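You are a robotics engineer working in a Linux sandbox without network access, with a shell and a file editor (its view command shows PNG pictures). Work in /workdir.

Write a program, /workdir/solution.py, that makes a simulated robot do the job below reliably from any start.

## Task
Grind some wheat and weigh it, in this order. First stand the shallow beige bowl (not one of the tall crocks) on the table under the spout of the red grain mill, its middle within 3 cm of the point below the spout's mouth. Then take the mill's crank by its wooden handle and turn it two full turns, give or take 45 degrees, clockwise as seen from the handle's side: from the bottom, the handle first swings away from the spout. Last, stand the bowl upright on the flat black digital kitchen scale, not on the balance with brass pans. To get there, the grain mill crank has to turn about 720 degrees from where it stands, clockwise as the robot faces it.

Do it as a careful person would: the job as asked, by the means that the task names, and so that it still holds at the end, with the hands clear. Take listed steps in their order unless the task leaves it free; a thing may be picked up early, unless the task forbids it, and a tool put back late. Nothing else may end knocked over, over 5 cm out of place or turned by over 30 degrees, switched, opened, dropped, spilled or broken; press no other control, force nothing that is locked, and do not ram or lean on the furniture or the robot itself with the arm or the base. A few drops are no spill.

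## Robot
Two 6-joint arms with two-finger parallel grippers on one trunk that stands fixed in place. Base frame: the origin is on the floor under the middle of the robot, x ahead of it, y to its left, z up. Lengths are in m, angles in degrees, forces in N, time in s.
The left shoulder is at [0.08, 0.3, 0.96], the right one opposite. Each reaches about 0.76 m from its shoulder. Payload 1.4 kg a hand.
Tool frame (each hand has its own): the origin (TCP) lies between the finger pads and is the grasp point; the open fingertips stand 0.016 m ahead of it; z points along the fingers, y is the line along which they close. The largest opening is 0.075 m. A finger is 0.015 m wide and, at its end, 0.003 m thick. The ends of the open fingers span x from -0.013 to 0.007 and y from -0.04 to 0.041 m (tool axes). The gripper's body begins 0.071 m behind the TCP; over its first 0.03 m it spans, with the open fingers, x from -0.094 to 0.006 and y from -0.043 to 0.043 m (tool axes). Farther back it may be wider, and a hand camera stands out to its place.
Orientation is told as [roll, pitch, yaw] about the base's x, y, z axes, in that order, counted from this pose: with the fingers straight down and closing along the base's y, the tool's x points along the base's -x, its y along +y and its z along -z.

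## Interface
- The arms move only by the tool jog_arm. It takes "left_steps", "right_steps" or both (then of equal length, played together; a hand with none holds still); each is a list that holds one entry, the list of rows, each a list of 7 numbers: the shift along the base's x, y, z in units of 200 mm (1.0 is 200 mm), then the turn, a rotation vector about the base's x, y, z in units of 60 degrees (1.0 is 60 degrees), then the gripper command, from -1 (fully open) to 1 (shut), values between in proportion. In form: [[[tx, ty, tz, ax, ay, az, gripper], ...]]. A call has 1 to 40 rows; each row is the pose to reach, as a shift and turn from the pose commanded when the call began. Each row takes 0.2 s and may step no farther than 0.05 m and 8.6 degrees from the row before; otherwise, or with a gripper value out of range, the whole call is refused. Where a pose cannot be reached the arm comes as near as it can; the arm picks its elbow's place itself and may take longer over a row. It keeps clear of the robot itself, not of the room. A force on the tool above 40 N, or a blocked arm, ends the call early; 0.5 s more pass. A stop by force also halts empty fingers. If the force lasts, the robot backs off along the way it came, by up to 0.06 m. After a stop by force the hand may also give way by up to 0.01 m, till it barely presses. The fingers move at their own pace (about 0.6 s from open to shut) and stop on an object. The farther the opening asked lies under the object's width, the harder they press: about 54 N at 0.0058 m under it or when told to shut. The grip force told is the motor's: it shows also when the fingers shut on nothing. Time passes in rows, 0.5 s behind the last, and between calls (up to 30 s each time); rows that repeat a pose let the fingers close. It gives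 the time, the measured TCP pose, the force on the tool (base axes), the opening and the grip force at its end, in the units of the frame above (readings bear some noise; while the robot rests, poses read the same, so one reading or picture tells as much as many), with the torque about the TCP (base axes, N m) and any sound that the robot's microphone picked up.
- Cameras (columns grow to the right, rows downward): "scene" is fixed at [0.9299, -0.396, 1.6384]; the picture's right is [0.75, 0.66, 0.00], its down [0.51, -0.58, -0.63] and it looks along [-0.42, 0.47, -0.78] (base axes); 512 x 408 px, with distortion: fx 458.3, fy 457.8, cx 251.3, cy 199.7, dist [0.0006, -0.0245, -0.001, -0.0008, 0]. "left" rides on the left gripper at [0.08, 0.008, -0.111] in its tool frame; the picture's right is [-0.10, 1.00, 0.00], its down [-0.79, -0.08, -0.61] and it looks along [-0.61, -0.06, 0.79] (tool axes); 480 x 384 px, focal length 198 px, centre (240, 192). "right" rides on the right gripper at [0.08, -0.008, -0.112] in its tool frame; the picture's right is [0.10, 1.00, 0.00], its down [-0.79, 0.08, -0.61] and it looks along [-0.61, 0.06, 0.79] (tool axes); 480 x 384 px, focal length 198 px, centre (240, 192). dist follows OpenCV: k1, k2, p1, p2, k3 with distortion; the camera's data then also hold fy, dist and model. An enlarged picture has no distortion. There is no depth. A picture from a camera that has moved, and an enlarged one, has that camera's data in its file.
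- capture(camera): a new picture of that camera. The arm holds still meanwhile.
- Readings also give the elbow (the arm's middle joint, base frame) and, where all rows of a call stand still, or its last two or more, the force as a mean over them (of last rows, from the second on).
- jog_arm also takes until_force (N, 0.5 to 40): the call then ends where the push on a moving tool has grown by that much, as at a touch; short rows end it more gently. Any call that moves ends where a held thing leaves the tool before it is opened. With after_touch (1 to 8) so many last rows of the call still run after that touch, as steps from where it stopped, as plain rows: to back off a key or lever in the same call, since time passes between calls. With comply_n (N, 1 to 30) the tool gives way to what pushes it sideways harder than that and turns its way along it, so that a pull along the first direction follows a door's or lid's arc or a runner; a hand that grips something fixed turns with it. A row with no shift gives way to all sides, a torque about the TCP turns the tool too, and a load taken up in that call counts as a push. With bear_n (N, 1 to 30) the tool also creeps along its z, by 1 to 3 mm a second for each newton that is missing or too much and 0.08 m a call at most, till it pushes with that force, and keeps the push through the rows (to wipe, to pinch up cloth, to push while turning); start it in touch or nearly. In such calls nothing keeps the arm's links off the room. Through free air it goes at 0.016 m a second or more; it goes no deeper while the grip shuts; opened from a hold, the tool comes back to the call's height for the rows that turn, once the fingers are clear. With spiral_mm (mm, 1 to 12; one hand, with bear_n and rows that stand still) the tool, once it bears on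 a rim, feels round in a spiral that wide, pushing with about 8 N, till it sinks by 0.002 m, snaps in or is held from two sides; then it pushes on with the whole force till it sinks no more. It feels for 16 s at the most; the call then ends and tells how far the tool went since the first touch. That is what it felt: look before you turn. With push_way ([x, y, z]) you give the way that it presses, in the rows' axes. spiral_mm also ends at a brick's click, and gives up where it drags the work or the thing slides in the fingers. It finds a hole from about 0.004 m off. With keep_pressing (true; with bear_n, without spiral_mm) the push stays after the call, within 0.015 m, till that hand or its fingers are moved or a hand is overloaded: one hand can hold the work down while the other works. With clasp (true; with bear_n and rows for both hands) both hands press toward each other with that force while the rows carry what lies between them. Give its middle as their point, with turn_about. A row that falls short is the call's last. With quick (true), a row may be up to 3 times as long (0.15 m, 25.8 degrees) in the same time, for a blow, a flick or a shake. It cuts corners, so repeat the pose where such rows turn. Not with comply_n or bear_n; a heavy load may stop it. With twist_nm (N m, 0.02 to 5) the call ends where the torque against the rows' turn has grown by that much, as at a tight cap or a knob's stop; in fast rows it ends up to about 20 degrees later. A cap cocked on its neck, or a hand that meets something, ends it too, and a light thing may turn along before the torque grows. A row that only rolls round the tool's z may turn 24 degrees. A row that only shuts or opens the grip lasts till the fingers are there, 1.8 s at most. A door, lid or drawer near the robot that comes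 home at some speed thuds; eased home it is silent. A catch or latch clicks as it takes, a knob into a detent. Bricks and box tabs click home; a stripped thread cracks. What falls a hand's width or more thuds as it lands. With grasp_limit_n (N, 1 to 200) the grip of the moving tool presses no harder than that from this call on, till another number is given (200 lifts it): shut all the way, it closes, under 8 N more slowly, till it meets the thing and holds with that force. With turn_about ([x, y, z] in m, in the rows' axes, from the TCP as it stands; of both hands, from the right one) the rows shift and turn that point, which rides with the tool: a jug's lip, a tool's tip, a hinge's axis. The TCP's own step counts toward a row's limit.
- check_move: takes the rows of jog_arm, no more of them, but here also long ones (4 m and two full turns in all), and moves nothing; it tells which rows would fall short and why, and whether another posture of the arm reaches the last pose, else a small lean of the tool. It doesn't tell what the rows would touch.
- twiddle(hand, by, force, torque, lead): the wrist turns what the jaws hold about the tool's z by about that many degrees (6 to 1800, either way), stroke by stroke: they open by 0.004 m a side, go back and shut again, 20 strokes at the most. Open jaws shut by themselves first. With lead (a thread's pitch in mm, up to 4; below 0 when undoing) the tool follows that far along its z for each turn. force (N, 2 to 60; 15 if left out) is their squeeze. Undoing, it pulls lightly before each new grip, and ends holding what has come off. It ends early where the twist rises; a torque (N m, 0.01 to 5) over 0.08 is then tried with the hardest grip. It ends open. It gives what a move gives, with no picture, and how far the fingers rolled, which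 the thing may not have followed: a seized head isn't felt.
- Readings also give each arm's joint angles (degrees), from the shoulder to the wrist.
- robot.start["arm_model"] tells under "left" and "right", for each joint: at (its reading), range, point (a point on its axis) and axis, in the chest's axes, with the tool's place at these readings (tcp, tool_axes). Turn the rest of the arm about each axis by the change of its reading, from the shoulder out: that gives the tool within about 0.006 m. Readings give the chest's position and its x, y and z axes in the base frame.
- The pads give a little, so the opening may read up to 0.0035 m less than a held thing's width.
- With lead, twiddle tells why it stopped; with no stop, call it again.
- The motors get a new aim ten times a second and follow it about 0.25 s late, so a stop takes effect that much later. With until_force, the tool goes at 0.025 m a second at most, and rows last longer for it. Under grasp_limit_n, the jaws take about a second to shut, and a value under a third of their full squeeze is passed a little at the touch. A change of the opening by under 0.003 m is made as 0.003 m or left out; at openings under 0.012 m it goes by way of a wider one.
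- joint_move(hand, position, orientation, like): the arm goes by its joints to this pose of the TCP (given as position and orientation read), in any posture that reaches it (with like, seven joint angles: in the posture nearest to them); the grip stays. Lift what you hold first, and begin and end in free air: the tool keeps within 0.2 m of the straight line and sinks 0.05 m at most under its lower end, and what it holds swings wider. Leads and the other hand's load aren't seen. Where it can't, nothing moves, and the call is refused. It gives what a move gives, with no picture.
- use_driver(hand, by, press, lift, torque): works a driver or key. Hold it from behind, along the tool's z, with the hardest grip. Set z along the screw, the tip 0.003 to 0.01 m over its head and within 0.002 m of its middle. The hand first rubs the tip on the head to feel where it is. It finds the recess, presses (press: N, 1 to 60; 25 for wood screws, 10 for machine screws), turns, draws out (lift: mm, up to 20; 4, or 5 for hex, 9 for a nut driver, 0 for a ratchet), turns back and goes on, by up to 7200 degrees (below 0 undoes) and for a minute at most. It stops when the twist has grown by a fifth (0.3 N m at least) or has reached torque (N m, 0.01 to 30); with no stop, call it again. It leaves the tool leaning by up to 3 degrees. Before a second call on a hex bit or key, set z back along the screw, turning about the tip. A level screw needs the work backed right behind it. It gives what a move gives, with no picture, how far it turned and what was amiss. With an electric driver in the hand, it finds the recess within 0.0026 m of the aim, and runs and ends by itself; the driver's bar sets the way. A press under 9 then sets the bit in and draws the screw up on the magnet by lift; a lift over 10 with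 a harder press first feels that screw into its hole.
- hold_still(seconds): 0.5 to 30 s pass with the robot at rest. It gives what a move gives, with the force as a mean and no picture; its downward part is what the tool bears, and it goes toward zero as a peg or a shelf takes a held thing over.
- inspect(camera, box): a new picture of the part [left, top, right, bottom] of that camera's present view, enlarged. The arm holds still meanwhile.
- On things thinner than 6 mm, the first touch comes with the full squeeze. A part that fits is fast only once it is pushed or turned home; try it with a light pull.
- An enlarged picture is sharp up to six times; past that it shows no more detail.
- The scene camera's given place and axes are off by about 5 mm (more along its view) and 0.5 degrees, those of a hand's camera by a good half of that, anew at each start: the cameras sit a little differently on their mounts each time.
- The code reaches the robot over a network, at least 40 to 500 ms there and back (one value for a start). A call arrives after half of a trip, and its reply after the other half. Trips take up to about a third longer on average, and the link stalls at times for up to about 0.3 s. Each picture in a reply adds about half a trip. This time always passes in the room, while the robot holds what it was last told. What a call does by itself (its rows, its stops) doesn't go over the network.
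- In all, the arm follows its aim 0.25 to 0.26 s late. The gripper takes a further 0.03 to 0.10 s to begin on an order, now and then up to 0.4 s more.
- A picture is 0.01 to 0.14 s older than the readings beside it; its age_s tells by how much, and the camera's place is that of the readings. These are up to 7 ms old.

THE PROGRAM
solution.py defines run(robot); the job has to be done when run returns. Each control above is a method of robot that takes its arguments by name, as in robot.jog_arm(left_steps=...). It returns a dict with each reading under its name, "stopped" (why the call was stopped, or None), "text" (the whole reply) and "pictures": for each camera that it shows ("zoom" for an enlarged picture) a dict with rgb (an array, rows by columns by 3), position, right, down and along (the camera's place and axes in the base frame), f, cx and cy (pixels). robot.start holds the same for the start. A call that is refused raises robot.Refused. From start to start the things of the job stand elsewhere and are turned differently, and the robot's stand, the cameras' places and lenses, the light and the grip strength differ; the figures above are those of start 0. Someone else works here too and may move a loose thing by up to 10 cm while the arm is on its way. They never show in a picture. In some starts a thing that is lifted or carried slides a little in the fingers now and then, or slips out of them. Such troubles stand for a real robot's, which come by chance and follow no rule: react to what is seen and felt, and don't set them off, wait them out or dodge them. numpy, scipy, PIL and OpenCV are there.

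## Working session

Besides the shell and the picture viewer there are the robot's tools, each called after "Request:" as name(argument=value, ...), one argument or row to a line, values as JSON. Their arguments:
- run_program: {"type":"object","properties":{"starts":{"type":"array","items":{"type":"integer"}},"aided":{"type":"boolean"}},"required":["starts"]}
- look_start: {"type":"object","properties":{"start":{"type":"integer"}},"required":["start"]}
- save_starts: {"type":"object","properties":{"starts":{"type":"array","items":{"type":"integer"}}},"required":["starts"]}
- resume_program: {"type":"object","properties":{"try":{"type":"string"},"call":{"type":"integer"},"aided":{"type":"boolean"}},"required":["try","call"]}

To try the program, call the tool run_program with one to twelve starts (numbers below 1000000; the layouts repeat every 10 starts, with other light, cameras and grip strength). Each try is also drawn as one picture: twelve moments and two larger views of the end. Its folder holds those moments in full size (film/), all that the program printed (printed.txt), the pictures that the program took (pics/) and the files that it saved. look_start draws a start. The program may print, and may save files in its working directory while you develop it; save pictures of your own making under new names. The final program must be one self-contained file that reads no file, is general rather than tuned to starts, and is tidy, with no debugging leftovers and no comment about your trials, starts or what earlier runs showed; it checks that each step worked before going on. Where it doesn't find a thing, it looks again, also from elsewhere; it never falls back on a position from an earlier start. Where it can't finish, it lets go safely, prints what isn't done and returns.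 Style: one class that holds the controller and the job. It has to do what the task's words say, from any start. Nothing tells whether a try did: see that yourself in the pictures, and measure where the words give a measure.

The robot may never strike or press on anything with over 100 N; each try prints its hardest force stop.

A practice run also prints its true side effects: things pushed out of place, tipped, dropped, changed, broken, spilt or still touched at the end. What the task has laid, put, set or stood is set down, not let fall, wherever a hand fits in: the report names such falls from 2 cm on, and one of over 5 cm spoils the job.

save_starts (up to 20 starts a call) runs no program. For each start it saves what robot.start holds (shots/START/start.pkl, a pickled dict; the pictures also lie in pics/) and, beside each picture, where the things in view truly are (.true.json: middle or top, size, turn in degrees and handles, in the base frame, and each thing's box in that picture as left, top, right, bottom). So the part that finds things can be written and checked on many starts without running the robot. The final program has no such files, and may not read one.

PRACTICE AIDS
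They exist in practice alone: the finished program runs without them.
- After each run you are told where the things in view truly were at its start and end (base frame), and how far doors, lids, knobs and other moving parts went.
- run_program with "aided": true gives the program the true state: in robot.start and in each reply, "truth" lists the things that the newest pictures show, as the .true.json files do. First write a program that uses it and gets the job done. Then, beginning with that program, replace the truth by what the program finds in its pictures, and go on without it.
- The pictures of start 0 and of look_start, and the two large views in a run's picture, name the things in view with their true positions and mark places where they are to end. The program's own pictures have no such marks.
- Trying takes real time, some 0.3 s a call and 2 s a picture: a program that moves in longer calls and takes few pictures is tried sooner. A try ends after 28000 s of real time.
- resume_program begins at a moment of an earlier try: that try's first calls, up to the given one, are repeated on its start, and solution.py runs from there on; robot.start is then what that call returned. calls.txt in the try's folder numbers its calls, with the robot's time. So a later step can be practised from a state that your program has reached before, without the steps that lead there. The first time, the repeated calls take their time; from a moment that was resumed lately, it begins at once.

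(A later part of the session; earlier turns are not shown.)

```bash
cd /workdir/dev; sed -n 1,420p sol.py
```

```text
"""Grind wheat and weigh it: bowl under the spout, two turns of the crank, bowl onto the scale.

Poses are 4 x 4 matrices, lengths metres, angles radians. Things are found by fitting their
outlines to the scene camera's picture. Before each grip the same fit in the hand's own camera
tells how far the hand truly is from where it is read.
"""
import cv2
import numpy as np
from scipy.optimize import least_squares
from scipy.sparse.csgraph import dijkstra
from scipy.spatial.distance import cdist
from scipy.spatial.transform import Rotation

DEG = np.pi / 180
AHEAD, LEFT, UP = np.eye(3)
SIDES = {"left": 1, "right": -1}
OTHER = {"left": "right", "right": "left"}
ROW_UNITS = np.repeat([0.2, 60 * DEG], 3)
FINGERS_DOWN = np.diag([-1.0, 1.0, -1.0])

# The arms.
SHOULDER_JOINT = np.array([0.06, 0.3, 0.96])
UPPER_ARM, FOREARM, WRIST, HAND, TCP_OFFSET = 0.264, 0.2522, 0.074, 0.1664, 0.0438
ELBOW_STRAIGHT = 13.77 * DEG
JOINT_LOW = np.array([-148, -88, 2, -88, 8, -118]) * DEG
JOINT_HIGH = np.array([148, 118, 175, 88, 172, 118]) * DEG
JOINT_FRICTION = np.array([0.15, 0.55, 0.35, 0.3, 0.2, 0.2]) * DEG
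JOINT_LEVER = np.array([0.55, 0.55, 0.45, 0.25, 0.2, 0.12])
PARKING = np.array([(-swing, lift, 75 - lift, 65, 90, 0)
                    for swing in (10, 35, 60, 85) for lift in (-30, -55)]) * DEG
LOOKOUTS = np.array([(swing, -20, 100, 84, 90, 0) for swing in (10, -25, 45)]) * DEG
WIDE_OPEN = 0.075
FINGER = np.array([(0.006, 0, 0.016), (-0.004, 0.003, 0.016), (0.002, 0, -0.07),
                   (-0.094, 0, -0.055), (0.002, 0.026, -0.052), (-0.094, 0.026, -0.055)])
PALM = np.array([(x, y, z) for x in (0, -0.094) for y in (-0.044, 0.044) for z in (-0.068, -0.11)])

# Round parts are cones: (one end, other end, their radii, which end circles show as edges).
# The mill's frame: origin on the crank's axle, x along it over the table, z up.
TABLE_HEIGHT, TABLE_DEPTH = 0.84, 0.6
AXLE_HEIGHT = 0.2
MILL_CAP = ((0.109, 0, 0), (0.117, 0, 0), (0.037, 0.037), (1, 1))
HOPPER = ((0.06, 0, 0.025), (0.06, 0, 0.1255), (0.033, 0.0603), (0, 1))
MILL_CLAMP = [((0.017, -0.029, -0.2), (0.082, 0.029, -0.191)),
              ((0.004, -0.0135, -0.285), (0.0145, 0.0135, -0.189))]
MILL = [((-0.002, 0, 0), (0.109, 0, 0), (0.0325, 0.0325), (1, 0)), MILL_CAP,
        ((-0.024, 0, 0), (-0.002, 0, 0), (0.0085, 0.0085), (1, 0)), HOPPER,
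        ((0.088, -0.0196, -0.009), (0.12, -0.09, -0.03), (0.012, 0.012), (0, 0)),
        ((0.12, -0.09, -0.03), (0.144, -0.119, -0.06), (0.012, 0.012), (0, 1)),
        ((0.045, 0, -0.19), (0.0467, 0, -0.12), (0.014, 0.014), (0, 0)),
        ((0.0467, 0, -0.12), (0.058, 0, -0.025), (0.014, 0.014), (0, 0))]
CRANK = [((-0.0814, 0, -0.12), (-0.0732, 0, -0.12), (0.0082, 0.013), (1, 1)),
         ((-0.0732, 0, -0.12), (-0.0378, 0, -0.12), (0.013, 0.012), (0, 0)),
         ((-0.0378, 0, -0.12), (-0.0186, 0, -0.12), (0.012, 0.0057), (0, 0)),
         ((-0.015, 0, 0), (-0.015, -0.016, -0.04), (0.0045, 0.0045), (0, 0)),
         ((-0.015, -0.016, -0.04), (-0.015, 0.016, -0.079), (0.0045, 0.0045), (0, 0)),
         ((-0.015, 0.016, -0.079), (-0.015, 0, -0.12), (0.0045, 0.0045), (0, 0))]
HANDLE = np.array([-0.056, 0, -0.12])

# The bowl's and the scale's frames stand on the table; the scale's x points to its display.
BOWL_RADIUS, BOWL_HEIGHT, WALL_LEAN = 0.075, 0.061, 15 * DEG
BOWL_PROFILE = [(0.041, 0), (0.054, 0.01), (0.0635, 0.022), (0.0695, 0.04), (BOWL_RADIUS, 0.06)]
BOWL_BULK = [((0, 0, 0), (0, 0, BOWL_HEIGHT), (0.058, BOWL_RADIUS), (0, 0))]
SCALE_CORNER = np.array([0.11, 0.085, 0.018])

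# The bowl's goals: where it is to stand in the frame of the mill or the scale, and how exactly.
PLACES = {"mill": np.array([0.152, -0.125, -AXLE_HEIGHT]), "scale": np.array([-0.016, 0, 0.018])}
TOLERANCES = {"mill": 0.013, "scale": 0.019}

# Boxes to keep out of: the robot's own, and in the mill's frame the table, whatever stands at
# the back of it, and whatever adjoins its end.
TRUNK = [((-0.07, -0.45, 0), (0.16, 0.45, 0.86)), ((-0.07, -0.025, 0), (-0.02, 0.025, 2))]
SHOULDER = [((0.06, 0.3, 0.86), (0.06, 0.3, 1.0), (0.09, 0.062), (0, 0))]
PARKED_ARM = ((0, 0.13, 0.86), (0.14, 0.6, 1.3))
TABLE = ((0.015, -3, -2), (2, 0.07, -AXLE_HEIGHT))
SURROUNDINGS = [((0.49, -3, -2), (2, 3, 0.05)), ((0.15, 0.1, -2), (2, 3, 0.3))]


def unit(vector):
    return vector / np.maximum(np.linalg.norm(vector, axis=-1, keepdims=True), 1e-12)


def shifted(vector):
    """Pose(s) that shift by the vector(s)."""
    vector = np.asarray(vector, float)
    pose = np.tile(np.eye(4), vector.shape[:-1] + (1, 1))
    pose[..., :3, 3] = vector
    return pose


def turned(axis, angle=1.0):
    """Pose(s) that turn about the axis by the angle(s), times the axis' length."""
    vector = np.multiply.outer(angle, np.asarray(axis, float))
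    pose = shifted(0 * vector)
    matrices = Rotation.from_rotvec(vector.reshape(-1, 3)).as_matrix()
    pose[..., :3, :3] = matrices.reshape(vector.shape + (3,))
    return pose


def carried(pose, points):
    """Points given in the pose's frame, in the frame around it."""
    return points @ np.swapaxes(pose[..., :3, :3], -1, -2) + (
        pose[..., None, :3, 3] if pose.ndim > 2 else pose[:3, 3])


def local(pose, points):
    """Points in the pose's own frame."""
    return (points - pose[:3, 3]) @ pose[:3, :3]


def difference(start, end):
    """The shift and the rotation vector, in base axes, from one pose to another."""
    turn = Rotation.from_matrix(end[:3, :3] @ start[:3, :3].T).as_rotvec()
    return np.r_[end[:3, 3] - start[:3, 3], turn]


def stepped(pose, step, about=None):
    """The pose shifted by step[:3] and turned by step[3:] about a point (else its origin)."""
    about = pose[:3, 3] if about is None else about
    return shifted(about + step[:3]) @ turned(step[3:6]) @ shifted(-about) @ pose


def ramp(value, zero, one):
    return np.clip((value - zero) / (one - zero), 0, 1)


def ring(radius, height, count):
    angle = np.linspace(0, 2 * np.pi, count, endpoint=False)
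    return np.column_stack([radius * np.cos(angle), radius * np.sin(angle), np.full(count, height)])


def box_gap(points, low, high):
    """Signed distance of points from a box."""
    beyond = np.maximum(np.asarray(low) - points, points - np.asarray(high))
    return np.linalg.norm(np.maximum(beyond, 0), axis=-1) + np.minimum(beyond.max(-1), 0)


def cone_gap(points, cones):
    """Signed distance of points from the nearest of some cones."""
    gap = np.full(points.shape[:-1], np.inf)
    for start, end, radii, _ in cones:
        axis = np.subtract(end, start)
        length = np.linalg.norm(axis)
        offset = points - start
        along = offset @ (axis / length)
        across = np.sqrt(np.maximum((offset * offset).sum(-1) - along * along, 0))
        side = across - np.interp(along, [0, length], radii)
        cap = np.maximum(-along, along - length)
        gap = np.minimum(gap, np.minimum(np.maximum(side, cap), 0)
                         + np.hypot(np.maximum(side, 0), np.maximum(cap, 0)))
    return gap


def shadowed(points, eye, centres, radii):
    """Which points lie behind any of the balls, seen from the eye."""
    offset = centres - points[:, None]
    along = np.einsum("pbk,pk->pb", offset, unit(eye - points))
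    return ((along > 0) & (along < np.linalg.norm(eye - points, axis=1)[:, None])
            & ((offset ** 2).sum(2) - along ** 2 < radii ** 2)).any(1)


def corners(low, high):
    return np.array(np.meshgrid(*zip(low, high))).reshape(3, -1).T


def cone_points(cone):
    """Points round both ends of a cone."""
    axis = unit(np.subtract(cone[1], cone[0]))
    aside = unit(np.cross(axis, LEFT))
    out = ring(1, 0, 10) @ np.array([aside, np.cross(axis, aside), axis])
    return np.concatenate([end + radius * out for end, radius in zip(cone[:2], cone[2])])


def placed(pose, cones):
    return [(*carried(pose, np.array(cone[:2], float)), *cone[2:]) for cone in cones]


BOWL_SURFACE = np.concatenate([ring(radius, height, 72) for radius, height in BOWL_PROFILE])
SCALE_SURFACE = np.concatenate([corner + ring(0.012, 0, 16) for corner in corners(
    (0.014, 0.014, 0) - SCALE_CORNER * [1, 1, -0.2], SCALE_CORNER - (0.014, 0.014, 0.001))])
SCALE_DISPLAY = ring(0.009, 0.018, 8) + [0.086, -0.004, 0]

# Points that have each thing's colour, and points around it that don't.
SQUARE = ring(1, 0, 24) / abs(ring(1, 0, 24)).max(1, keepdims=True)
PROBES = {
    "mill": (np.concatenate([np.linspace(*MILL[k][:2], 4) for k in (0, 4, 5, 6, 7)]),
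             np.r_[ring(0.03, 0.1, 4), ring(0.11, 0.03, 8), ring(0.08, -0.14, 8)] + 0.055 * AHEAD),
    "bowl": (np.r_[ring(0.03, BOWL_HEIGHT, 8), ring(0.062, BOWL_HEIGHT, 16)],
             ring(0.092, BOWL_HEIGHT, 24)),
    "scale": (np.r_[0.5 * SQUARE[::3], SQUARE] * (SCALE_CORNER - 0.015) + 0.015 * UP,
              SQUARE * (SCALE_CORNER + 0.02) + 0.01 * UP)}

# Pinches of the bowl's wall. They differ in the place round the rim, in style (which finger is
# inside, how far the hand leans along the wall) and in tipping: a hand that has to stretch out
# flatter than the wall stands tips the bowl as the fingers shut, and rights it on the way.
PINCH_OPENING, PINCH_HEIGHT, CARRYING_HEIGHT, DROOP = 0.05, 0.054, 0.04, 0.025
PINCH_GRID = (10, 14, 72)
PINCH_STEPS = np.indices(PINCH_GRID).reshape(3, -1)
TIPPINGS, STYLES, RIM_PLACES = PINCH_STEPS[0] * 7 * DEG, PINCH_STEPS[1], PINCH_STEPS[2] * 5 * DEG
PINCHES = (turned(UP, RIM_PLACES) @ shifted([BOWL_RADIUS - 0.002, 0, BOWL_HEIGHT])
           @ turned(LEFT, WALL_LEAN + TIPPINGS)
           @ shifted(np.outer(0.015 * np.sin(TIPPINGS), AHEAD) - 0.008 * UP)
           @ turned(unit(AHEAD + LEFT), np.pi) @ turned(UP, STYLES // 7 * np.pi)
           @ turned(LEFT, -(5 + STYLES % 7 * 10) * DEG) @ shifted(0.005 * AHEAD))
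PINCHES_ALOFT = shifted(np.outer(-CARRYING_HEIGHT * ramp(TIPPINGS, 0, 42 * DEG), UP)) @ PINCHES
TIPPING_EASE = np.where(TIPPINGS > 0, 0.9 - TIPPINGS / (140 * DEG), 1)
# The bowl is round, so the hand may swivel it as it goes: which pinches may follow on which.
PINCH_CHANGES = np.array([(-righting, 0, swivel)
                          for righting in (0, 1) for swivel in (0, 1, -1, 2, -2)])
NEXT_PINCHES = np.ravel_multi_index(PINCH_STEPS[:, None] + PINCH_CHANGES.T[..., None], PINCH_GRID,
                                    mode=("clip", "clip", "wrap"))


def off_the_rim(poses, part=1.0):
    """Poses on the way to and from pinches: back along the middle line of the three-cornered
    fingers, and higher up the flatter the hand lies."""
    back = turned(LEFT, 22 * DEG) @ shifted(-0.08 * part * UP) @ turned(LEFT, -22 * DEG)
    rise = 0.03 * part * ramp(abs(poses[..., 2, 1]), 0.5, 0.95)
    return shifted(np.multiply.outer(rise, UP)) @ poses @ back


# Grips of the crank's handle from its free end, with the crank at the bottom.
HANDLE_IN_HAND = np.array([-0.012, 0, -0.01])
HANDLE_GRIPS = np.array([shifted(HANDLE) @ turned(AHEAD, roll * DEG)
                         @ turned(LEFT, (90 + lean) * DEG) @ shifted(-HANDLE_IN_HAND)
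                         for roll in range(0, 360, 10) for lean in range(-20, 41, 10)])
HANDLE_LEANS = abs(np.arcsin(HANDLE_GRIPS[:, 0, 0]) / DEG + 20)
BACKED_OFF = shifted(-0.07 * UP)
FULL_TURNS = 720 * DEG


class GrindAndWeigh:
    """Finds the things, plans the arms' ways and does the job."""

    def __init__(self, robot):
        self.robot = robot
        self.reading = robot.start
        self.aim = {hand: self.read_pose(hand) for hand in SIDES}
        self.opening = dict.fromkeys(SIDES, WIDE_OPEN)
        self.error = dict.fromkeys(SIDES, (np.eye(4), np.eye(4)))
        self.lead = dict.fromkeys(SIDES, np.zeros(6))
        self.things = {}
        self.scene_shift = np.zeros(3)
        self.crank_angle = 0.0
        self.beyond_scale = []
        self.disliked_grips = {hand: 0.003 * HANDLE_LEANS for hand in SIDES}
        self.parked, self.looked = set(), set()
        self.random = np.random.default_rng(0)

    # ------------------------------------------------------------------ the arms' geometry

    @staticmethod
    def forward(hand, joints):
        """The tool's pose, and shoulder, elbow, the two wrist joints and the wrist motor."""
        side = SIDES[hand]
        swing, lift, elbow, pitch, bend, roll = np.moveaxis(joints[..., None], -2, 0)
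        out = AHEAD * np.cos(swing) - side * LEFT * np.sin(swing)

        def leaning(angle):
            return out * np.sin(angle) + UP * np.cos(angle)

        shoulder = SHOULDER_JOINT * [1, side, 1] + 0.02 * out
        middle = shoulder + UPPER_ARM * leaning(lift)
        wrist = middle + FOREARM * leaning(lift + elbow - ELBOW_STRAIGHT)
        link, below = leaning(lift + elbow + pitch), leaning(lift + elbow + pitch + np.pi / 2)
        knuckle = wrist + WRIST * link
        z = link * np.sin(bend) - side * np.cross(UP, out) * np.cos(bend)
        x = below * np.cos(roll) - side * np.cross(z, below) * np.sin(roll)
        pose = shifted(knuckle + HAND * z + TCP_OFFSET * x)
        pose[..., :3, :3] = np.stack([x, np.cross(z, x), z], -1)
        return pose, (shoulder, middle, wrist, knuckle, knuckle - 0.06 * below)

    @staticmethod
    def inverse(hand, pose):
        """The joint angles for tool pose(s), and how much reach is left over."""
        side = SIDES[hand]
        x, z = pose[..., :3, 0], pose[..., :3, 2]
        knuckle = pose[..., :3, 3] - HAND * z - TCP_OFFSET * x - SHOULDER_JOINT * [1, side, 1]
        out = unit(knuckle * [1, 1, 0])
        lean = (np.arctan2((z * out).sum(-1), z[..., 2]) + np.pi / 2) % (2 * np.pi) - np.pi / 2
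        far = (knuckle * out).sum(-1) - 0.02 - WRIST * np.sin(lean)
        high = knuckle[..., 2] - WRIST * np.cos(lean)
        span = np.hypot(far, high)
        fold = np.arccos(np.clip((span ** 2 - UPPER_ARM ** 2 - FOREARM ** 2)
                                 / (2 * UPPER_ARM * FOREARM), -1, np.cos(4 * DEG)))
        lift = np.arctan2(far, high) - np.arctan2(FOREARM * np.sin(fold),
                                                  UPPER_ARM + FOREARM * np.cos(fold))
        below = out * np.cos(lean)[..., None] - UP * np.sin(lean)[..., None]
        joints = [-side * np.arctan2(out[..., 1], out[..., 0]), lift, fold + ELBOW_STRAIGHT,
                  lean - lift - fold - ELBOW_STRAIGHT,
                  np.arccos(np.clip(-side * (z * np.cross(UP, out)).sum(-1), -1, 1)),
                  -side * np.arctan2((x * np.cross(z, below)).sum(-1), (x * below).sum(-1))]
        return np.stack(joints, -1), UPPER_ARM + FOREARM - span

    def read_pose(self, hand):
        pose = shifted(self.reading[hand + "_position"])
        turn = Rotation.from_euler("xyz", self.reading[hand + "_orientation"], degrees=True)
        pose[:3, :3] = turn.as_matrix() @ FINGERS_DOWN
        return pose

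    def read_joints(self, hand):
        return np.delete(self.reading[hand + "_joint angles"], 2) * DEG

    def truly(self, hand, read):
        """Where the hand is among the things when it is read at this pose."""
        shift, turn = self.error[hand]
        return shift @ read @ turn

    def as_read(self, hand, true):
        shift, turn = self.error[hand]
        return np.linalg.inv(shift) @ true @ turn.T

    def balls(self, hand, joints, opening):
        """Centres and radii of balls that cover the arm; the last nine are its links."""
        pose, (shoulder, elbow, wrist, knuckle, motor) = self.forward(hand, joints)
        tool = [(-0.044, 0, z, 0.031) for z in (-0.1, -0.135, -0.17)]
        tool += [(x, y, -0.068, 0.016) for x in (-0.082, -0.044, -0.006) for y in (-0.03, 0, 0.03)]
        tool += [(0.085, 0, -0.115, 0.018), (0.045, 0, -0.12, 0.01), (0.01, 0, -0.12, 0.01),
                 (-0.082, 0, -0.09, 0.016)]
        finger = [(x, 0.018, -0.049, 0.011) for x in (-0.086, -0.058, -0.03, -0.002)]
        finger += [(-0.035, 0.008, -0.024, 0.008), (0, 0.008, -0.02, 0.008),
                   (-0.014, 0.003, -0.002, 0.005), (0.002, 0.001, 0.011, 0.006)]
        tool += [(x, s * (y + opening / 2), z, r) for x, y, z, r in finger for s in (1, -1)]
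        tool = np.array(tool)
        links = [motor, (wrist + motor) / 2, wrist, shoulder + 0.7 * (elbow - shoulder)]
        links += [elbow + (wrist - elbow) * part for part in (0, 0.2, 0.4, 0.6, 0.8)]
        centres = [carried(self.truly(hand, pose), tool[:, :3]),
                   np.stack(links, -2) + self.error[hand][0][:3, 3]]
        radii = np.r_[tool[:, 3], 0.038, 0.035, 0.04, 0.035, 0.05, 0.045, 0.04, 0.035, 0.035]
        return np.concatenate(centres, -2), radii

    def present_balls(self, hand):
        return self.balls(hand, self.read_joints(hand), self.opening[hand])

    # ------------------------------------------------------------------ seeing

    @staticmethod
    def project(picture, points):
        """Pixels of points in the base frame; those behind the camera land far outside."""
        ray = points - picture["position"]
        depth = np.maximum(ray @ picture["along"], 1e-3)
        x, y = ray @ picture["right"] / depth, ray @ picture["down"] / depth
        k1, k2, p1, p2, k3 = picture.get("dist", np.zeros(5))
        square = np.minimum(x * x + y * y, 1)
        gain = 1 + square * (k1 + square * (k2 + square * k3))
        u = x * gain + 2 * p1 * x * y + p2 * (square + 2 * x * x)
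        v = y * gain + 2 * p2 * x * y + p1 * (square + 2 * y * y)
        pixels = np.stack([picture["cx"] + picture["f"] * u,
                           picture["cy"] + picture.get("fy", picture["f"]) * v], -1)
        return np.where(depth[..., None] > 0.02, np.clip(pixels, -1e4, 1e4), -1e4)

    @staticmethod
    def sample(plane, pixels):
        """A picture's values at pixels, zero outside it."""
        flat = pixels.reshape(-1, 2).astype(np.float32)
        grid = np.resize(flat, (len(flat) // 512 + 1, 512, 2))
        values = cv2.remap(plane, grid, None, cv2.INTER_LINEAR)
        values = values.reshape((-1,) + plane.shape[2:])[:len(flat)]
        return values.reshape(pixels.shape[:-1] + plane.shape[2:])

    @staticmethod
    def prepared(picture):
        """The picture with planes for finding edges, and with maps of the things' colours."""
        rgb = cv2.GaussianBlur(np.asarray(picture["rgb"], np.float32), (0, 0), 1.0)
        red, green, blue = np.moveaxis(np.log(rgb + 8), 2, 0)
        redness, yellowness, light = red - green, green - blue, (red + green + blue) / 3
        return dict(picture, planes=np.dstack([0.4 * light, 1.5 * redness, yellowness]),
                    mill=ramp(redness - yellowness, 0.05, 0.3),
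                    bowl=(ramp(redness, 0.33, 0.22) * ramp(yellowness, 0.2, 0.3)
                          * ramp(yellowness, 0.7, 0.55)),
                    scale=ramp(redness + yellowness, 0.62, 0.42) * ramp(light, 5.0, 4.65),
                    brass=ramp(yellowness - redness, 0.35, 0.55))

    def picture(self, camera):
        """A new picture, with the camera put where it is believed to be."""
        picture = self.prepared(self.robot.capture(camera=camera)["pictures"][camera])
        if camera == "scene":
            return dict(picture, position=picture["position"] + self.scene_shift)
        change = self.whereabouts(camera) @ np.linalg.inv(self.read_pose(camera))
        axes = {name: change[:3, :3] @ picture[name] for name in ("right", "down", "along")}
        picture.update(axes, position=carried(change, picture["position"]), hand=camera)
        return dict(picture, gripper=self.gripper_mask(picture, camera, self.whereabouts(camera)))

    def gripper_mask(self, picture, hand, pose):
        """Where a hand's camera sees its own gripper."""
        finger = FINGER + self.reading[hand + "_grip_width"] / 2 * LEFT
        mask = np.zeros(picture["rgb"].shape[:2], np.float32)
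        for part in (PALM, finger, finger * [1, -1, 1]):
            self.paint(mask, self.project(picture, carried(pose, part)), 1)
        return cv2.dilate(mask, np.ones((9, 9)))

    @staticmethod
    def paint(canvas, pixels, value):
        cv2.fillConvexPoly(canvas, cv2.convexHull(np.round(pixels).astype(np.int32)), value)

    @staticmethod
    def cone_outline(cones, eye, spacing):
        """Points on the cones' edges as seen from the eye, the edges' ways, and ways outward."""
        parts = []
        for start, end, radii, circles in cones:
            ends = np.array([start, end], float)
            length = np.linalg.norm(ends[1] - ends[0])
            axis = (ends[1] - ends[0]) / length
            along = (eye - ends[0]) @ axis
            toward = eye - ends[0] - along * axis
            cosine = (radii[0] + (radii[1] - radii[0]) * along / length) / np.linalg.norm(toward)
            toward = unit(toward)
            aside = np.cross(axis, toward)
            for sign in (1, -1) if abs(cosine) < 1 else ():
                out = cosine * toward + sign * np.sqrt(1 - cosine ** 2) * aside
                first, last = ends + np.outer(radii, out)
                count = int(length / spacing) + 1
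                points = first + np.outer((np.arange(count) + 0.5) / count, last - first)
                parts.append(np.broadcast_arrays(points, unit(last - first), out))
            for centre, radius, shows in zip(ends, radii, circles):
                if shows:
                    out = ring(1, 0, max(12, int(2 * np.pi * radius / spacing)))
                    out = out @ np.array([toward, aside, axis])
                    parts.append((centre + radius * out, np.cross(axis, out), out))
        return np.concatenate(parts, 1)
```

```bash
cd /workdir/dev; sed -n 420,830p sol.py
```

```text
    @staticmethod
    def hull_outline(surface, eye, spacing):
        """As cone_outline, for the silhouette of a convex thing given by points on its surface."""
        along = unit(surface.mean(0) - eye)
        aside = unit(np.cross(along, [0.01, 0, 1]))
        rays = (surface - eye) @ np.array([aside, np.cross(along, aside), along]).T
        hull = cv2.convexHull(np.float32(rays[:, :2] / rays[:, 2:]), returnPoints=False)[:, 0]
        loop = surface[np.r_[hull, hull[0]]]
        length = np.r_[0, np.linalg.norm(np.diff(loop, axis=0), axis=1).cumsum()]
        points = np.column_stack([np.interp(np.arange(0, length[-1], spacing), length, column)
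                                  for column in loop.T])
        ways = unit(np.roll(points, -1, 0) - np.roll(points, 1, 0))
        return np.array([points, ways, unit(points - surface.mean(0))])

    def edges(self, name, eye, crank):
        """A thing's edges as in cone_outline, in its own frame, and which are the crank's."""
        if name == "mill":
            parts = [self.hull_outline(corners(*box), eye, 0.004) for box in MILL_CLAMP]
            parts += [self.cone_outline(cones, eye, 0.004) for cones in (MILL, crank)]
        elif name == "bowl":
            rim = ring(BOWL_RADIUS, BOWL_HEIGHT - 0.001, 90)
            out = unit(rim * [1, 1, 0])
            near = ((eye - rim) * (out - WALL_LEAN * UP)).sum(1) > 0.03
            parts = [self.hull_outline(BOWL_SURFACE, eye, 0.005),
                     np.array([rim, np.cross(UP, out), out])[:, near]]
        else:
            parts = [self.hull_outline(SCALE_SURFACE, eye, 0.005)]
        points, ways, outward = np.concatenate(parts, 1)
        moving = np.arange(len(points)) >= len(points) - parts[-1].shape[1] * (name == "mill")
        return points, ways, outward, moving

    def outline(self, picture, name, pose, crank_angle, anywhere=False):
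        """A thing's edges that the camera can see: points in the thing's frame, their pixels,
        the outward normals there, which points are the crank's, and the share that is in view."""
        eye = local(pose, picture["position"])
        crank = placed(turned(AHEAD, crank_angle), CRANK)
        points, ways, outward, moving = self.edges(name, eye, crank)
        steps = np.r_[0:0.02:0.004, 0.02:0.26:0.012] / 0.26
        sight = (eye - points) * np.minimum(1, 0.26 / np.linalg.norm(eye - points, axis=1))[:, None]
        rays = points[:, None] + sight[:, None] * steps[:, None]
        facing = np.ones(len(points), bool)
        if name == "mill":
            gaps = [box_gap(rays, *box) for box in MILL_CLAMP + [TABLE]]
            facing = np.min(gaps + [cone_gap(rays, MILL + crank)], (0, 2)) > -0.0007
        world, rays = carried(pose, points), carried(pose, rays)
        pixels = self.project(picture, world)
        seen = facing & ((pixels > 4) & (pixels < np.array(picture["rgb"].shape[1::-1]) - 5)).all(1)
        if name != "mill":
            seen &= cone_gap(local(self.things["mill"], rays), MILL).min(1) > 0.002
        if name == "scale":
            seen &= self.sample(picture["brass"], pixels) < 0.5
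            if "bowl" in self.things:
                seen &= cone_gap(local(self.things["bowl"], rays), BOWL_BULK).min(1) > 0.004
        seen = facing if anywhere else seen & ~self.hidden(picture, world, pixels)
        tangent = unit(self.project(picture, carried(pose, points + 1e-4 * ways)) - pixels)
        normal = tangent[:, ::-1] * [1, -1]
        away = self.project(picture, carried(pose, points + 1e-4 * outward)) - pixels
        normal *= np.where((normal * away).sum(1) < 0, -1, 1)[:, None]
        share = seen.sum() / max(facing.sum(), 1)
        return points[seen], pixels[seen], normal[seen], moving[seen], share

    def hidden(self, picture, points, pixels):
        """Which points the robot hides from the camera."""
        hidden = np.zeros(len(points), bool)
        if "gripper" in picture:
            hidden |= self.sample(picture["gripper"], pixels) > 0
        for hand in SIDES:
            if hand != picture.get("hand"):
                centres, radii = self.present_balls(hand)
                hidden |= shadowed(points, picture["position"], centres, radii + 0.008)
        return hidden

    def find_edges(self, picture, pixels, normals, reach):
        """How far along each normal the nearest clear edge lies, and how clear it is."""
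        steps = np.arange(-reach - 2.0, reach + 2.5)
        lines = pixels[:, None] + normals[:, None] * steps[:, None]
        profile = self.sample(picture["planes"], lines)
        slope = np.linalg.norm(profile[:, 2:] - profile[:, :-2], axis=2)
        steps = steps[1:-1]
        liking = np.minimum(slope, 0.12 + 0.2 * slope) * np.exp(-0.5 * (steps / reach) ** 2)
        best = np.clip(liking.argmax(1), 1, len(steps) - 2)
        before, peak, after = (slope[np.arange(len(best)), best + k] for k in (-1, 0, 1))
        fine = 0.5 * (before - after) / np.minimum(before - 2 * peak + after, -1e-6)
        return steps[best] + np.clip(fine, -1, 1), peak

    def fit(self, picture, name, guess, spread, about=None, step=None):
        """Fit a thing's outline to the picture by a step from the guess: a shift, a turn and a
        turn of the crank, each likely within its spread. Gives the share of edges that match,
        and the step."""
        step = np.zeros(7) if step is None else step
        match = 0.0
        for reach in (8, 6, 4, 3, 2):
            start = step[6]
            points, pixels, normals, moving, share = self.outline(
                picture, name, stepped(guess, step, about), self.crank_angle + start)
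            if share < 0.25:
                return 0.0, step
            distance, strength = self.find_edges(picture, pixels, normals, reach)
            found = pixels + normals * distance[:, None]
            match = np.mean((abs(distance) < 1.3) & (strength > 0.045))

            def misfit(trial):
                cranked = carried(turned(AHEAD, trial[6] - start), points)
                moved = np.where(moving[:, None], cranked, points)
                drawn = self.project(picture, carried(stepped(guess, trial, about), moved))
                miss = ((drawn - found) * normals).sum(1) / max(1.0, reach / 3)
                tamed = np.sign(miss) * np.sqrt(np.log1p(miss ** 2))
                return np.r_[0.7 * tamed * np.minimum(strength / 0.08, 1), trial / spread]

            step = least_squares(misfit, step, x_scale=spread, max_nfev=5).x
        return match, step

    def on_table(self, points):
        """Whether points lie over the table, to whose corner the mill is clamped."""
        inward = local(self.things["mill"], points)
        return (inward[..., 0] > 0.03) & (inward[..., 0] < TABLE_DEPTH) & (inward[..., 1] < 0.03)

    def mill_overlaps(self, picture, poses):
        """How well the mill's red parts, drawn at each pose, cover what is red in the picture."""
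        parts = [corners(*MILL_CLAMP[0])] + [cone_points(cone) for cone in MILL + CRANK[3:]]
        red = [1] + [int(cone not in (MILL_CAP, HOPPER)) for cone in MILL] + [1] * 3
        middles = np.array([part.mean(0) for part in parts])
        bounds = np.cumsum([0] + [len(part) for part in parts])
        drawings = self.project(picture, carried(poses, np.concatenate(parts)))
        overlaps = []
        for pose, pixels in zip(poses, drawings):
            canvas = np.zeros_like(picture["mill"])
            distances = np.linalg.norm(middles - local(pose, picture["position"]), axis=1)
            for k in np.argsort(-distances):
                self.paint(canvas, pixels[bounds[k]:bounds[k + 1]], red[k])
            overlaps.append(np.vdot(canvas, picture["mill"]) - 0.5 * cv2.countNonZero(canvas))
        return np.array(overlaps)

    def colour_score(self, picture, name, poses):
        """How much more of its colour there is within a thing at each pose than around it.

        The bowl may cover a part of the scale, and it is lighter than the table."""
        inside, outside = (self.project(picture, carried(poses, probes)) for probes in PROBES[name])
        within, around = (self.sample(picture[name], pixels).mean(-1)
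                          for pixels in (inside, outside))
        if name == "scale" and "bowl" in self.things:
            cover = np.zeros_like(picture[name])
            self.paint(cover, self.project(picture, carried(self.things["bowl"], BOWL_SURFACE)), 1)
            within = within / (1 - 0.75 * self.sample(cover, inside).mean(-1))
        if name == "bowl":
            light, ground = (np.median(self.sample(picture["planes"], pixels)[..., 0], -1)
                             for pixels in (inside, outside))
            return (within - around) * ramp(light - ground, -0.05, 0.08)
        return within - around

    def guesses(self, picture, name):
        """A few upright poses within reach at which the picture has the thing's colours."""
        height = TABLE_HEIGHT + AXLE_HEIGHT * (name == "mill")
        yaws = {"mill": range(-100, 101, 8), "bowl": [0], "scale": range(0, 180, 10)}[name]
        places = np.mgrid[0:1.1:0.008, -1.1:1.1:0.008, height:height + 1].reshape(3, -1).T
        places = places[np.hypot(places[:, 0] - 0.06, abs(places[:, 1]) - 0.3) < 1.0]
        if name != "mill":
            places = places[self.on_table(places)]
        nearby = cv2.dilate(picture[name], np.ones((25, 25)))
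        middles = self.project(picture, places + PROBES[name][0].mean(0) * UP)
        places = places[self.sample(nearby, middles) > 0.7]
        if len(places) == 0:
            return []
        poses = shifted(places) @ turned(UP, np.array(yaws) * DEG)[:, None]
        scores = np.array([self.colour_score(picture, name, row) for row in poses])
        poses = poses.reshape(-1, 4, 4)[np.argsort(-scores, axis=None)[:1200]]
        if name == "mill":
            poses = poses[np.argsort(-self.mill_overlaps(picture, poses))]
        guesses = []
        while len(guesses) < 5 and len(poses):
            guesses.append(poses[0])
            poses = poses[(np.linalg.norm(poses[:, :3, 3] - poses[0, :3, 3], axis=1) > 0.025)
                          | (poses[:, :3, 0] @ poses[0, :3, 0] < np.cos(12 * DEG))]
        return guesses

    def floor_below(self, places):
        """The height of what a bowl would stand on at these places: the scale or the table."""
        if "scale" not in self.things:
            return TABLE_HEIGHT
        over = (abs(local(self.things["scale"], places))[..., :2] < SCALE_CORNER[:2]).all(-1)
        return TABLE_HEIGHT + SCALE_CORNER[2] * over

    def by_display(self, picture, scale):
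        """The scale's pose with x toward its pale display, or None if neither end shows one."""
        both = scale @ turned(UP, np.array([0, np.pi]))
        paleness = picture["planes"] @ np.float32([1, -2, 0])
        ends, body = (self.sample(paleness, self.project(picture, points)) for points in
                      (carried(both, SCALE_DISPLAY), carried(scale, PROBES["scale"][0])))
        contrast = np.median(ends, 1) - np.median(body[body != 0])
        return both[contrast.argmax()] if contrast.max() > 0.28 else None

    def locate(self, picture, name, near=None, tilt=0.5 * DEG):
        """Look for a thing in the picture, near a pose or anywhere, and note where it is."""
        tilt, needed = (max(tilt, 3 * DEG), 0.8) if "hand" in picture else (tilt, 0.7)
        spread = np.array([0.02, 0.02, 0.015, tilt, tilt, 10 * DEG, 2 * DEG])
        best, pose, rise = 0, None, 0
        for guess in self.guesses(picture, name) if near is None else [near]:
            match, step = self.fit(picture, name, guess, spread)
            fitted = stepped(guess, step) if match > needed and abs(step[2]) < 0.05 else None
            if fitted is not None and name == "scale" and near is None:
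                fitted = self.by_display(picture, fitted)
            colour = 0 if fitted is None else self.colour_score(picture, name, fitted)
            if colour > 0.15 and match + colour > best:
                best, pose, rise = match + colour, fitted, step[2]
        if pose is None:
            return False
        place, sight = pose[:3, 3], pose[:3, 3] - picture["position"]
        heading = turned(UP, np.arctan2(pose[1, 0], pose[0, 0]))
        if name == "mill":
            self.scene_shift = self.scene_shift - rise * UP * ("hand" not in picture)
            pose = shifted(place - rise * UP) @ heading
        elif name == "scale":
            pose = shifted(place + sight * (TABLE_HEIGHT - place[2]) / sight[2]) @ heading
        elif pose[2, 2] > np.cos(8 * DEG):
            pose = shifted(place + sight * (self.floor_below(place) - place[2]) / sight[2])
        self.things[name] = pose
        return True

    def crank_match(self, picture, mill, angle):
        """How many more of the crank's edges are in the picture at this angle than are missing."""
        _, pixels, normals, moving, _ = self.outline(picture, "mill", mill, angle)
        if not moving.any():
            return 0
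        distance, strength = self.find_edges(picture, pixels[moving], normals[moving], 3)
        return (2 * np.exp(-0.5 * (distance / 1.5) ** 2) * ramp(strength, 0.03, 0.08) - 0.8).sum()

    def rough_steps(self, picture, name, spread):
        """A few different steps from a thing's expected pose that roughly line up its outline."""
        pose, eye = self.things[name], picture["position"]
        points, _, normals, moving, _ = self.outline(
            picture, name, pose, self.crank_angle, anywhere=True)
        points, normals = carried(pose, points[~moving][::2]) - eye, normals[~moving][::2]
        layers = np.dstack([picture[name], picture["planes"]])
        steps, noise = np.zeros((1, 6)), 1.2 * spread
        for width in (6, 5, 4, 3, 2.5):
            planes = cv2.GaussianBlur(layers, (0, 0), width / 2.5)
            steps = np.resize(steps, (2400, 6)) + noise * self.random.normal(size=(2400, 6))
            moves = shifted(eye + steps[:, :3]) @ turned(steps[:, 3:])
            pixels = self.project(picture, carried(moves, points))
            contrast = (self.sample(planes, pixels - width * normals)
                        - self.sample(planes, pixels + width * normals))
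            sharpness = np.minimum(np.linalg.norm(contrast[..., 1:], axis=-1), 0.2)
            in_view = self.sample(1 - picture["gripper"], pixels)
            evidence = (in_view * (contrast[..., 0] + 2 * sharpness - 0.25)).mean(1)
            best = np.argsort(0.003 * ((steps / spread) ** 2).sum(1) - evidence)[:120]
            steps, pixels, noise = steps[best], pixels[best], 0.055 * width * spread
        chosen = []
        while len(chosen) < 3 and len(steps):
            chosen.append(np.r_[steps[0], 0])
            apart = np.linalg.norm(pixels - pixels[0], axis=-1).mean(1) > 4
            steps, pixels = steps[apart], pixels[apart]
        return chosen

    def measure(self, picture, name, doubt):
        """Fit a thing near where the hand's camera should see it: the match and the step."""
        pose, eye = self.things[name], picture["position"]
        spread = doubt * np.array([0.015, 0.015, 0.012, 3 * DEG, 3 * DEG, 3 * DEG, 30 * DEG])
        fits = []
        for step in self.rough_steps(picture, name, spread[:6]):
            fits.append(self.fit(picture, name, pose, spread, eye, step))
            step = fits[-1][1].copy()
            if name == "mill":
                step[6] = self.crank_turn(picture, stepped(pose, step, eye))
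            fits.append(self.fit(picture, name, pose, spread, eye, step))
        return max(fits, key=lambda fit: fit[0] - 0.003 * ((fit[1] / spread) ** 2).sum())

    def crank_turn(self, picture, mill):
        """How far the picture shows the crank turned from its last known angle."""
        return max(np.arange(-60, 61, 3) * DEG, key=lambda turn: (
            self.crank_match(picture, mill, self.crank_angle + turn) - 12 * turn ** 2))

    def correct(self, hand, name, doubt=1.0):
        """Look at a thing with the hand's camera and learn from it where the hand truly is."""
        picture = self.picture(hand)
        match, step = self.measure(picture, name, doubt)
        read = self.read_pose(hand)
        seen = stepped(self.things[name], step, picture["position"])
        true = self.things[name] @ np.linalg.inv(seen) @ self.truly(hand, read)
        shift = shifted(true[:3, 3] - read[:3, 3])
        if match < 0.63 or np.linalg.norm(shift[:3, 3]) > 0.045:
            return False
        self.looked.add(hand)
        self.crank_angle += step[6]
        self.error[hand] = shift, np.linalg.inv(shift @ read) @ true
        return True

    # ------------------------------------------------------------------ room to move

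    def room(self, points, ignore=()):
        """How far points are from the robot's trunk, the furniture and the things."""
        gaps = [box_gap(points, *box) for box in TRUNK]
        if "mill" in self.things:
            inward = local(self.things["mill"], points)
            crank = [] if "crank" in ignore else placed(turned(AHEAD, self.crank_angle), CRANK)
            table = [] if "table" in ignore else [TABLE]
            boxes = MILL_CLAMP + SURROUNDINGS + self.beyond_scale + table
            gaps += [cone_gap(inward, MILL + crank)] + [box_gap(inward, *box) for box in boxes]
        if "scale" in self.things and "scale" not in ignore:
            gaps.append(box_gap(local(self.things["scale"], points), -SCALE_CORNER, SCALE_CORNER))
        if "bowl" in self.things and "bowl" not in ignore:
            gaps.append(cone_gap(local(self.things["bowl"], points), BOWL_BULK))
        return np.min(gaps, 0)

    def clearance(self, hand, joints, opening, ignore=()):
        """The arm's balls, and how far the centre of each is from the room and its own shoulder."""
        centres, radii = self.balls(hand, joints, opening)
        gaps = self.room(centres, ignore)
        own = cone_gap(centres[..., :-6, :] * [1, SIDES[hand], 1], SHOULDER)
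        gaps[..., :-6] = np.minimum(gaps[..., :-6], own)
        return centres, radii, gaps

    def ease(self, hand, poses, opening, ignore=()):
        """How easily the hand reaches each pose: 1 with room to spare, 0 or less not at all.

        A pose just beyond reach keeps a little ease, for the cameras may have misjudged it."""
        joints, slack = self.inverse(hand, self.as_read(hand, poses))
        margin = np.minimum(joints - JOINT_LOW, JOINT_HIGH - joints).min(-1)
        reach = np.maximum(slack / 0.025, (slack + 0.015) / 0.18)
        ease = np.clip(np.minimum(margin / (15 * DEG), reach), -1, 1)
        centres, radii, gaps = self.clearance(hand, joints[ease > 0], opening, ignore)
        gaps = np.minimum(gaps, box_gap(centres * [1, -SIDES[hand], 1], *PARKED_ARM)) - radii
        ease[ease > 0] = np.minimum(ease[ease > 0], gaps.min(-1) / 0.03)
        return ease

    def route(self, hand, goal):
        """Joint angles along a way to the goal that keeps clear of everything, or None."""
        others, their_radii = self.present_balls(OTHER[hand])

        def survey(joints):
            centres, radii, gaps = self.clearance(hand, joints, self.opening[hand])
            apart = cdist(centres.reshape(-1, 3), others) - their_radii - 0.02
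            return centres, np.minimum(gaps, apart.min(1).reshape(gaps.shape)) - radii

        ends = np.array([self.read_joints(hand), goal])
        end_centres, end_gaps = survey(ends)

        def free(joints):
            centres, gaps = survey(joints)
            gone = np.linalg.norm(centres[:, None] - end_centres, axis=-1)
            return (gaps > np.minimum(0.04, (end_gaps + 0.25 * gone).min(1)) - 0.004).all(1)

        for count in (0, 300, 900):
            parts = np.clip(self.random.uniform(-0.4, 1.4, (count, 1)), 0, 1)
            noise = self.random.normal(size=(count, 6)) * self.random.uniform(0.05, 0.7, (count, 1))
            nodes = np.clip(ends[0] + parts * (goal - ends[0]) + noise,
                            JOINT_LOW + 3 * DEG, JOINT_HIGH - 3 * DEG)
            way = self.shortest_way(np.r_[ends, nodes[free(nodes)]], free)
            if way is not None:
                return way
        return None

    @staticmethod
    def shortest_way(nodes, free):
        """A free way from the first posture to the second, by way of the others, or None."""
        def leg(a, b):
            length = np.linalg.norm((nodes[b] - nodes[a]) * JOINT_LEVER)
            return np.linspace(nodes[a], nodes[b], int(length / 0.015) + 2)

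        costs = cdist(nodes * JOINT_LEVER, nodes * JOINT_LEVER) ** 1.6 + 1e-9
        checked = np.zeros(costs.shape, bool)
        for _ in range(150):
            total, before = dijkstra(costs, indices=1, return_predecessors=True)
            if np.isinf(total[0]):
                break
            chain = [0]
            while chain[-1] != 1:
                chain.append(before[chain[-1]])
            for a, b in zip(chain, chain[1:]):
                if not checked[a, b] and not free(leg(a, b)).all():
                    costs[a, b] = costs[b, a] = np.inf
                checked[a, b] = checked[b, a] = True
            if np.isfinite(costs[chain[:-1], chain[1:]]).all():
                way = []
                while len(chain) > 1:
                    skip = next(k for k in range(len(chain) - 1, 0, -1)
                                if k == 1 or free(leg(chain[0], chain[k])).all())
                    way.append(leg(chain[0], chain[skip]))
                    chain = chain[skip:]
                return np.concatenate(way)
        return None

    # ------------------------------------------------------------------ moving

    def play(self, hand, poses, pace=0.02):
        """Aim the hand at these poses, as read, one after another. False if it was stopped."""
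        self.parked.discard(hand)
        grip = 1 - 2 * self.opening[hand] / WIDE_OPEN
        way = [self.aim[hand]]
        for pose in poses:
            start, step = way[-1], difference(way[-1], pose)
            shift, turn = np.linalg.norm(step.reshape(2, 3), axis=1)
            count = int(max(shift / pace, turn / (7 * DEG))) + 1
            way += [stepped(start, step * (k + 1) / count) for k in range(count)]
        for first in range(1, len(way), 24):
            part = way[first:first + 24]
            rows = [(difference(self.aim[hand], pose) / ROW_UNITS).tolist() + [grip]
                    for pose in part]
            self.reading = self.robot.jog_arm(**{hand + "_steps": [rows]})
            self.aim[hand] = part[-1]
            if self.reading["stopped"] or any("out of reach" in key for key in self.reading):
                self.aim[hand], self.lead[hand] = self.read_pose(hand), np.zeros(6)
                return False
        return True

    def move(self, hand, poses, pace=0.02):
        """Lead the hand through true poses, or as near to them as it reaches.

        Each joint is aimed ahead on its way by about as much as friction holds it back."""
        poses = self.as_read(hand, np.array(poses))
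        steps = np.diff(self.inverse(hand, poses)[0], axis=0, prepend=[self.read_joints(hand)])
```

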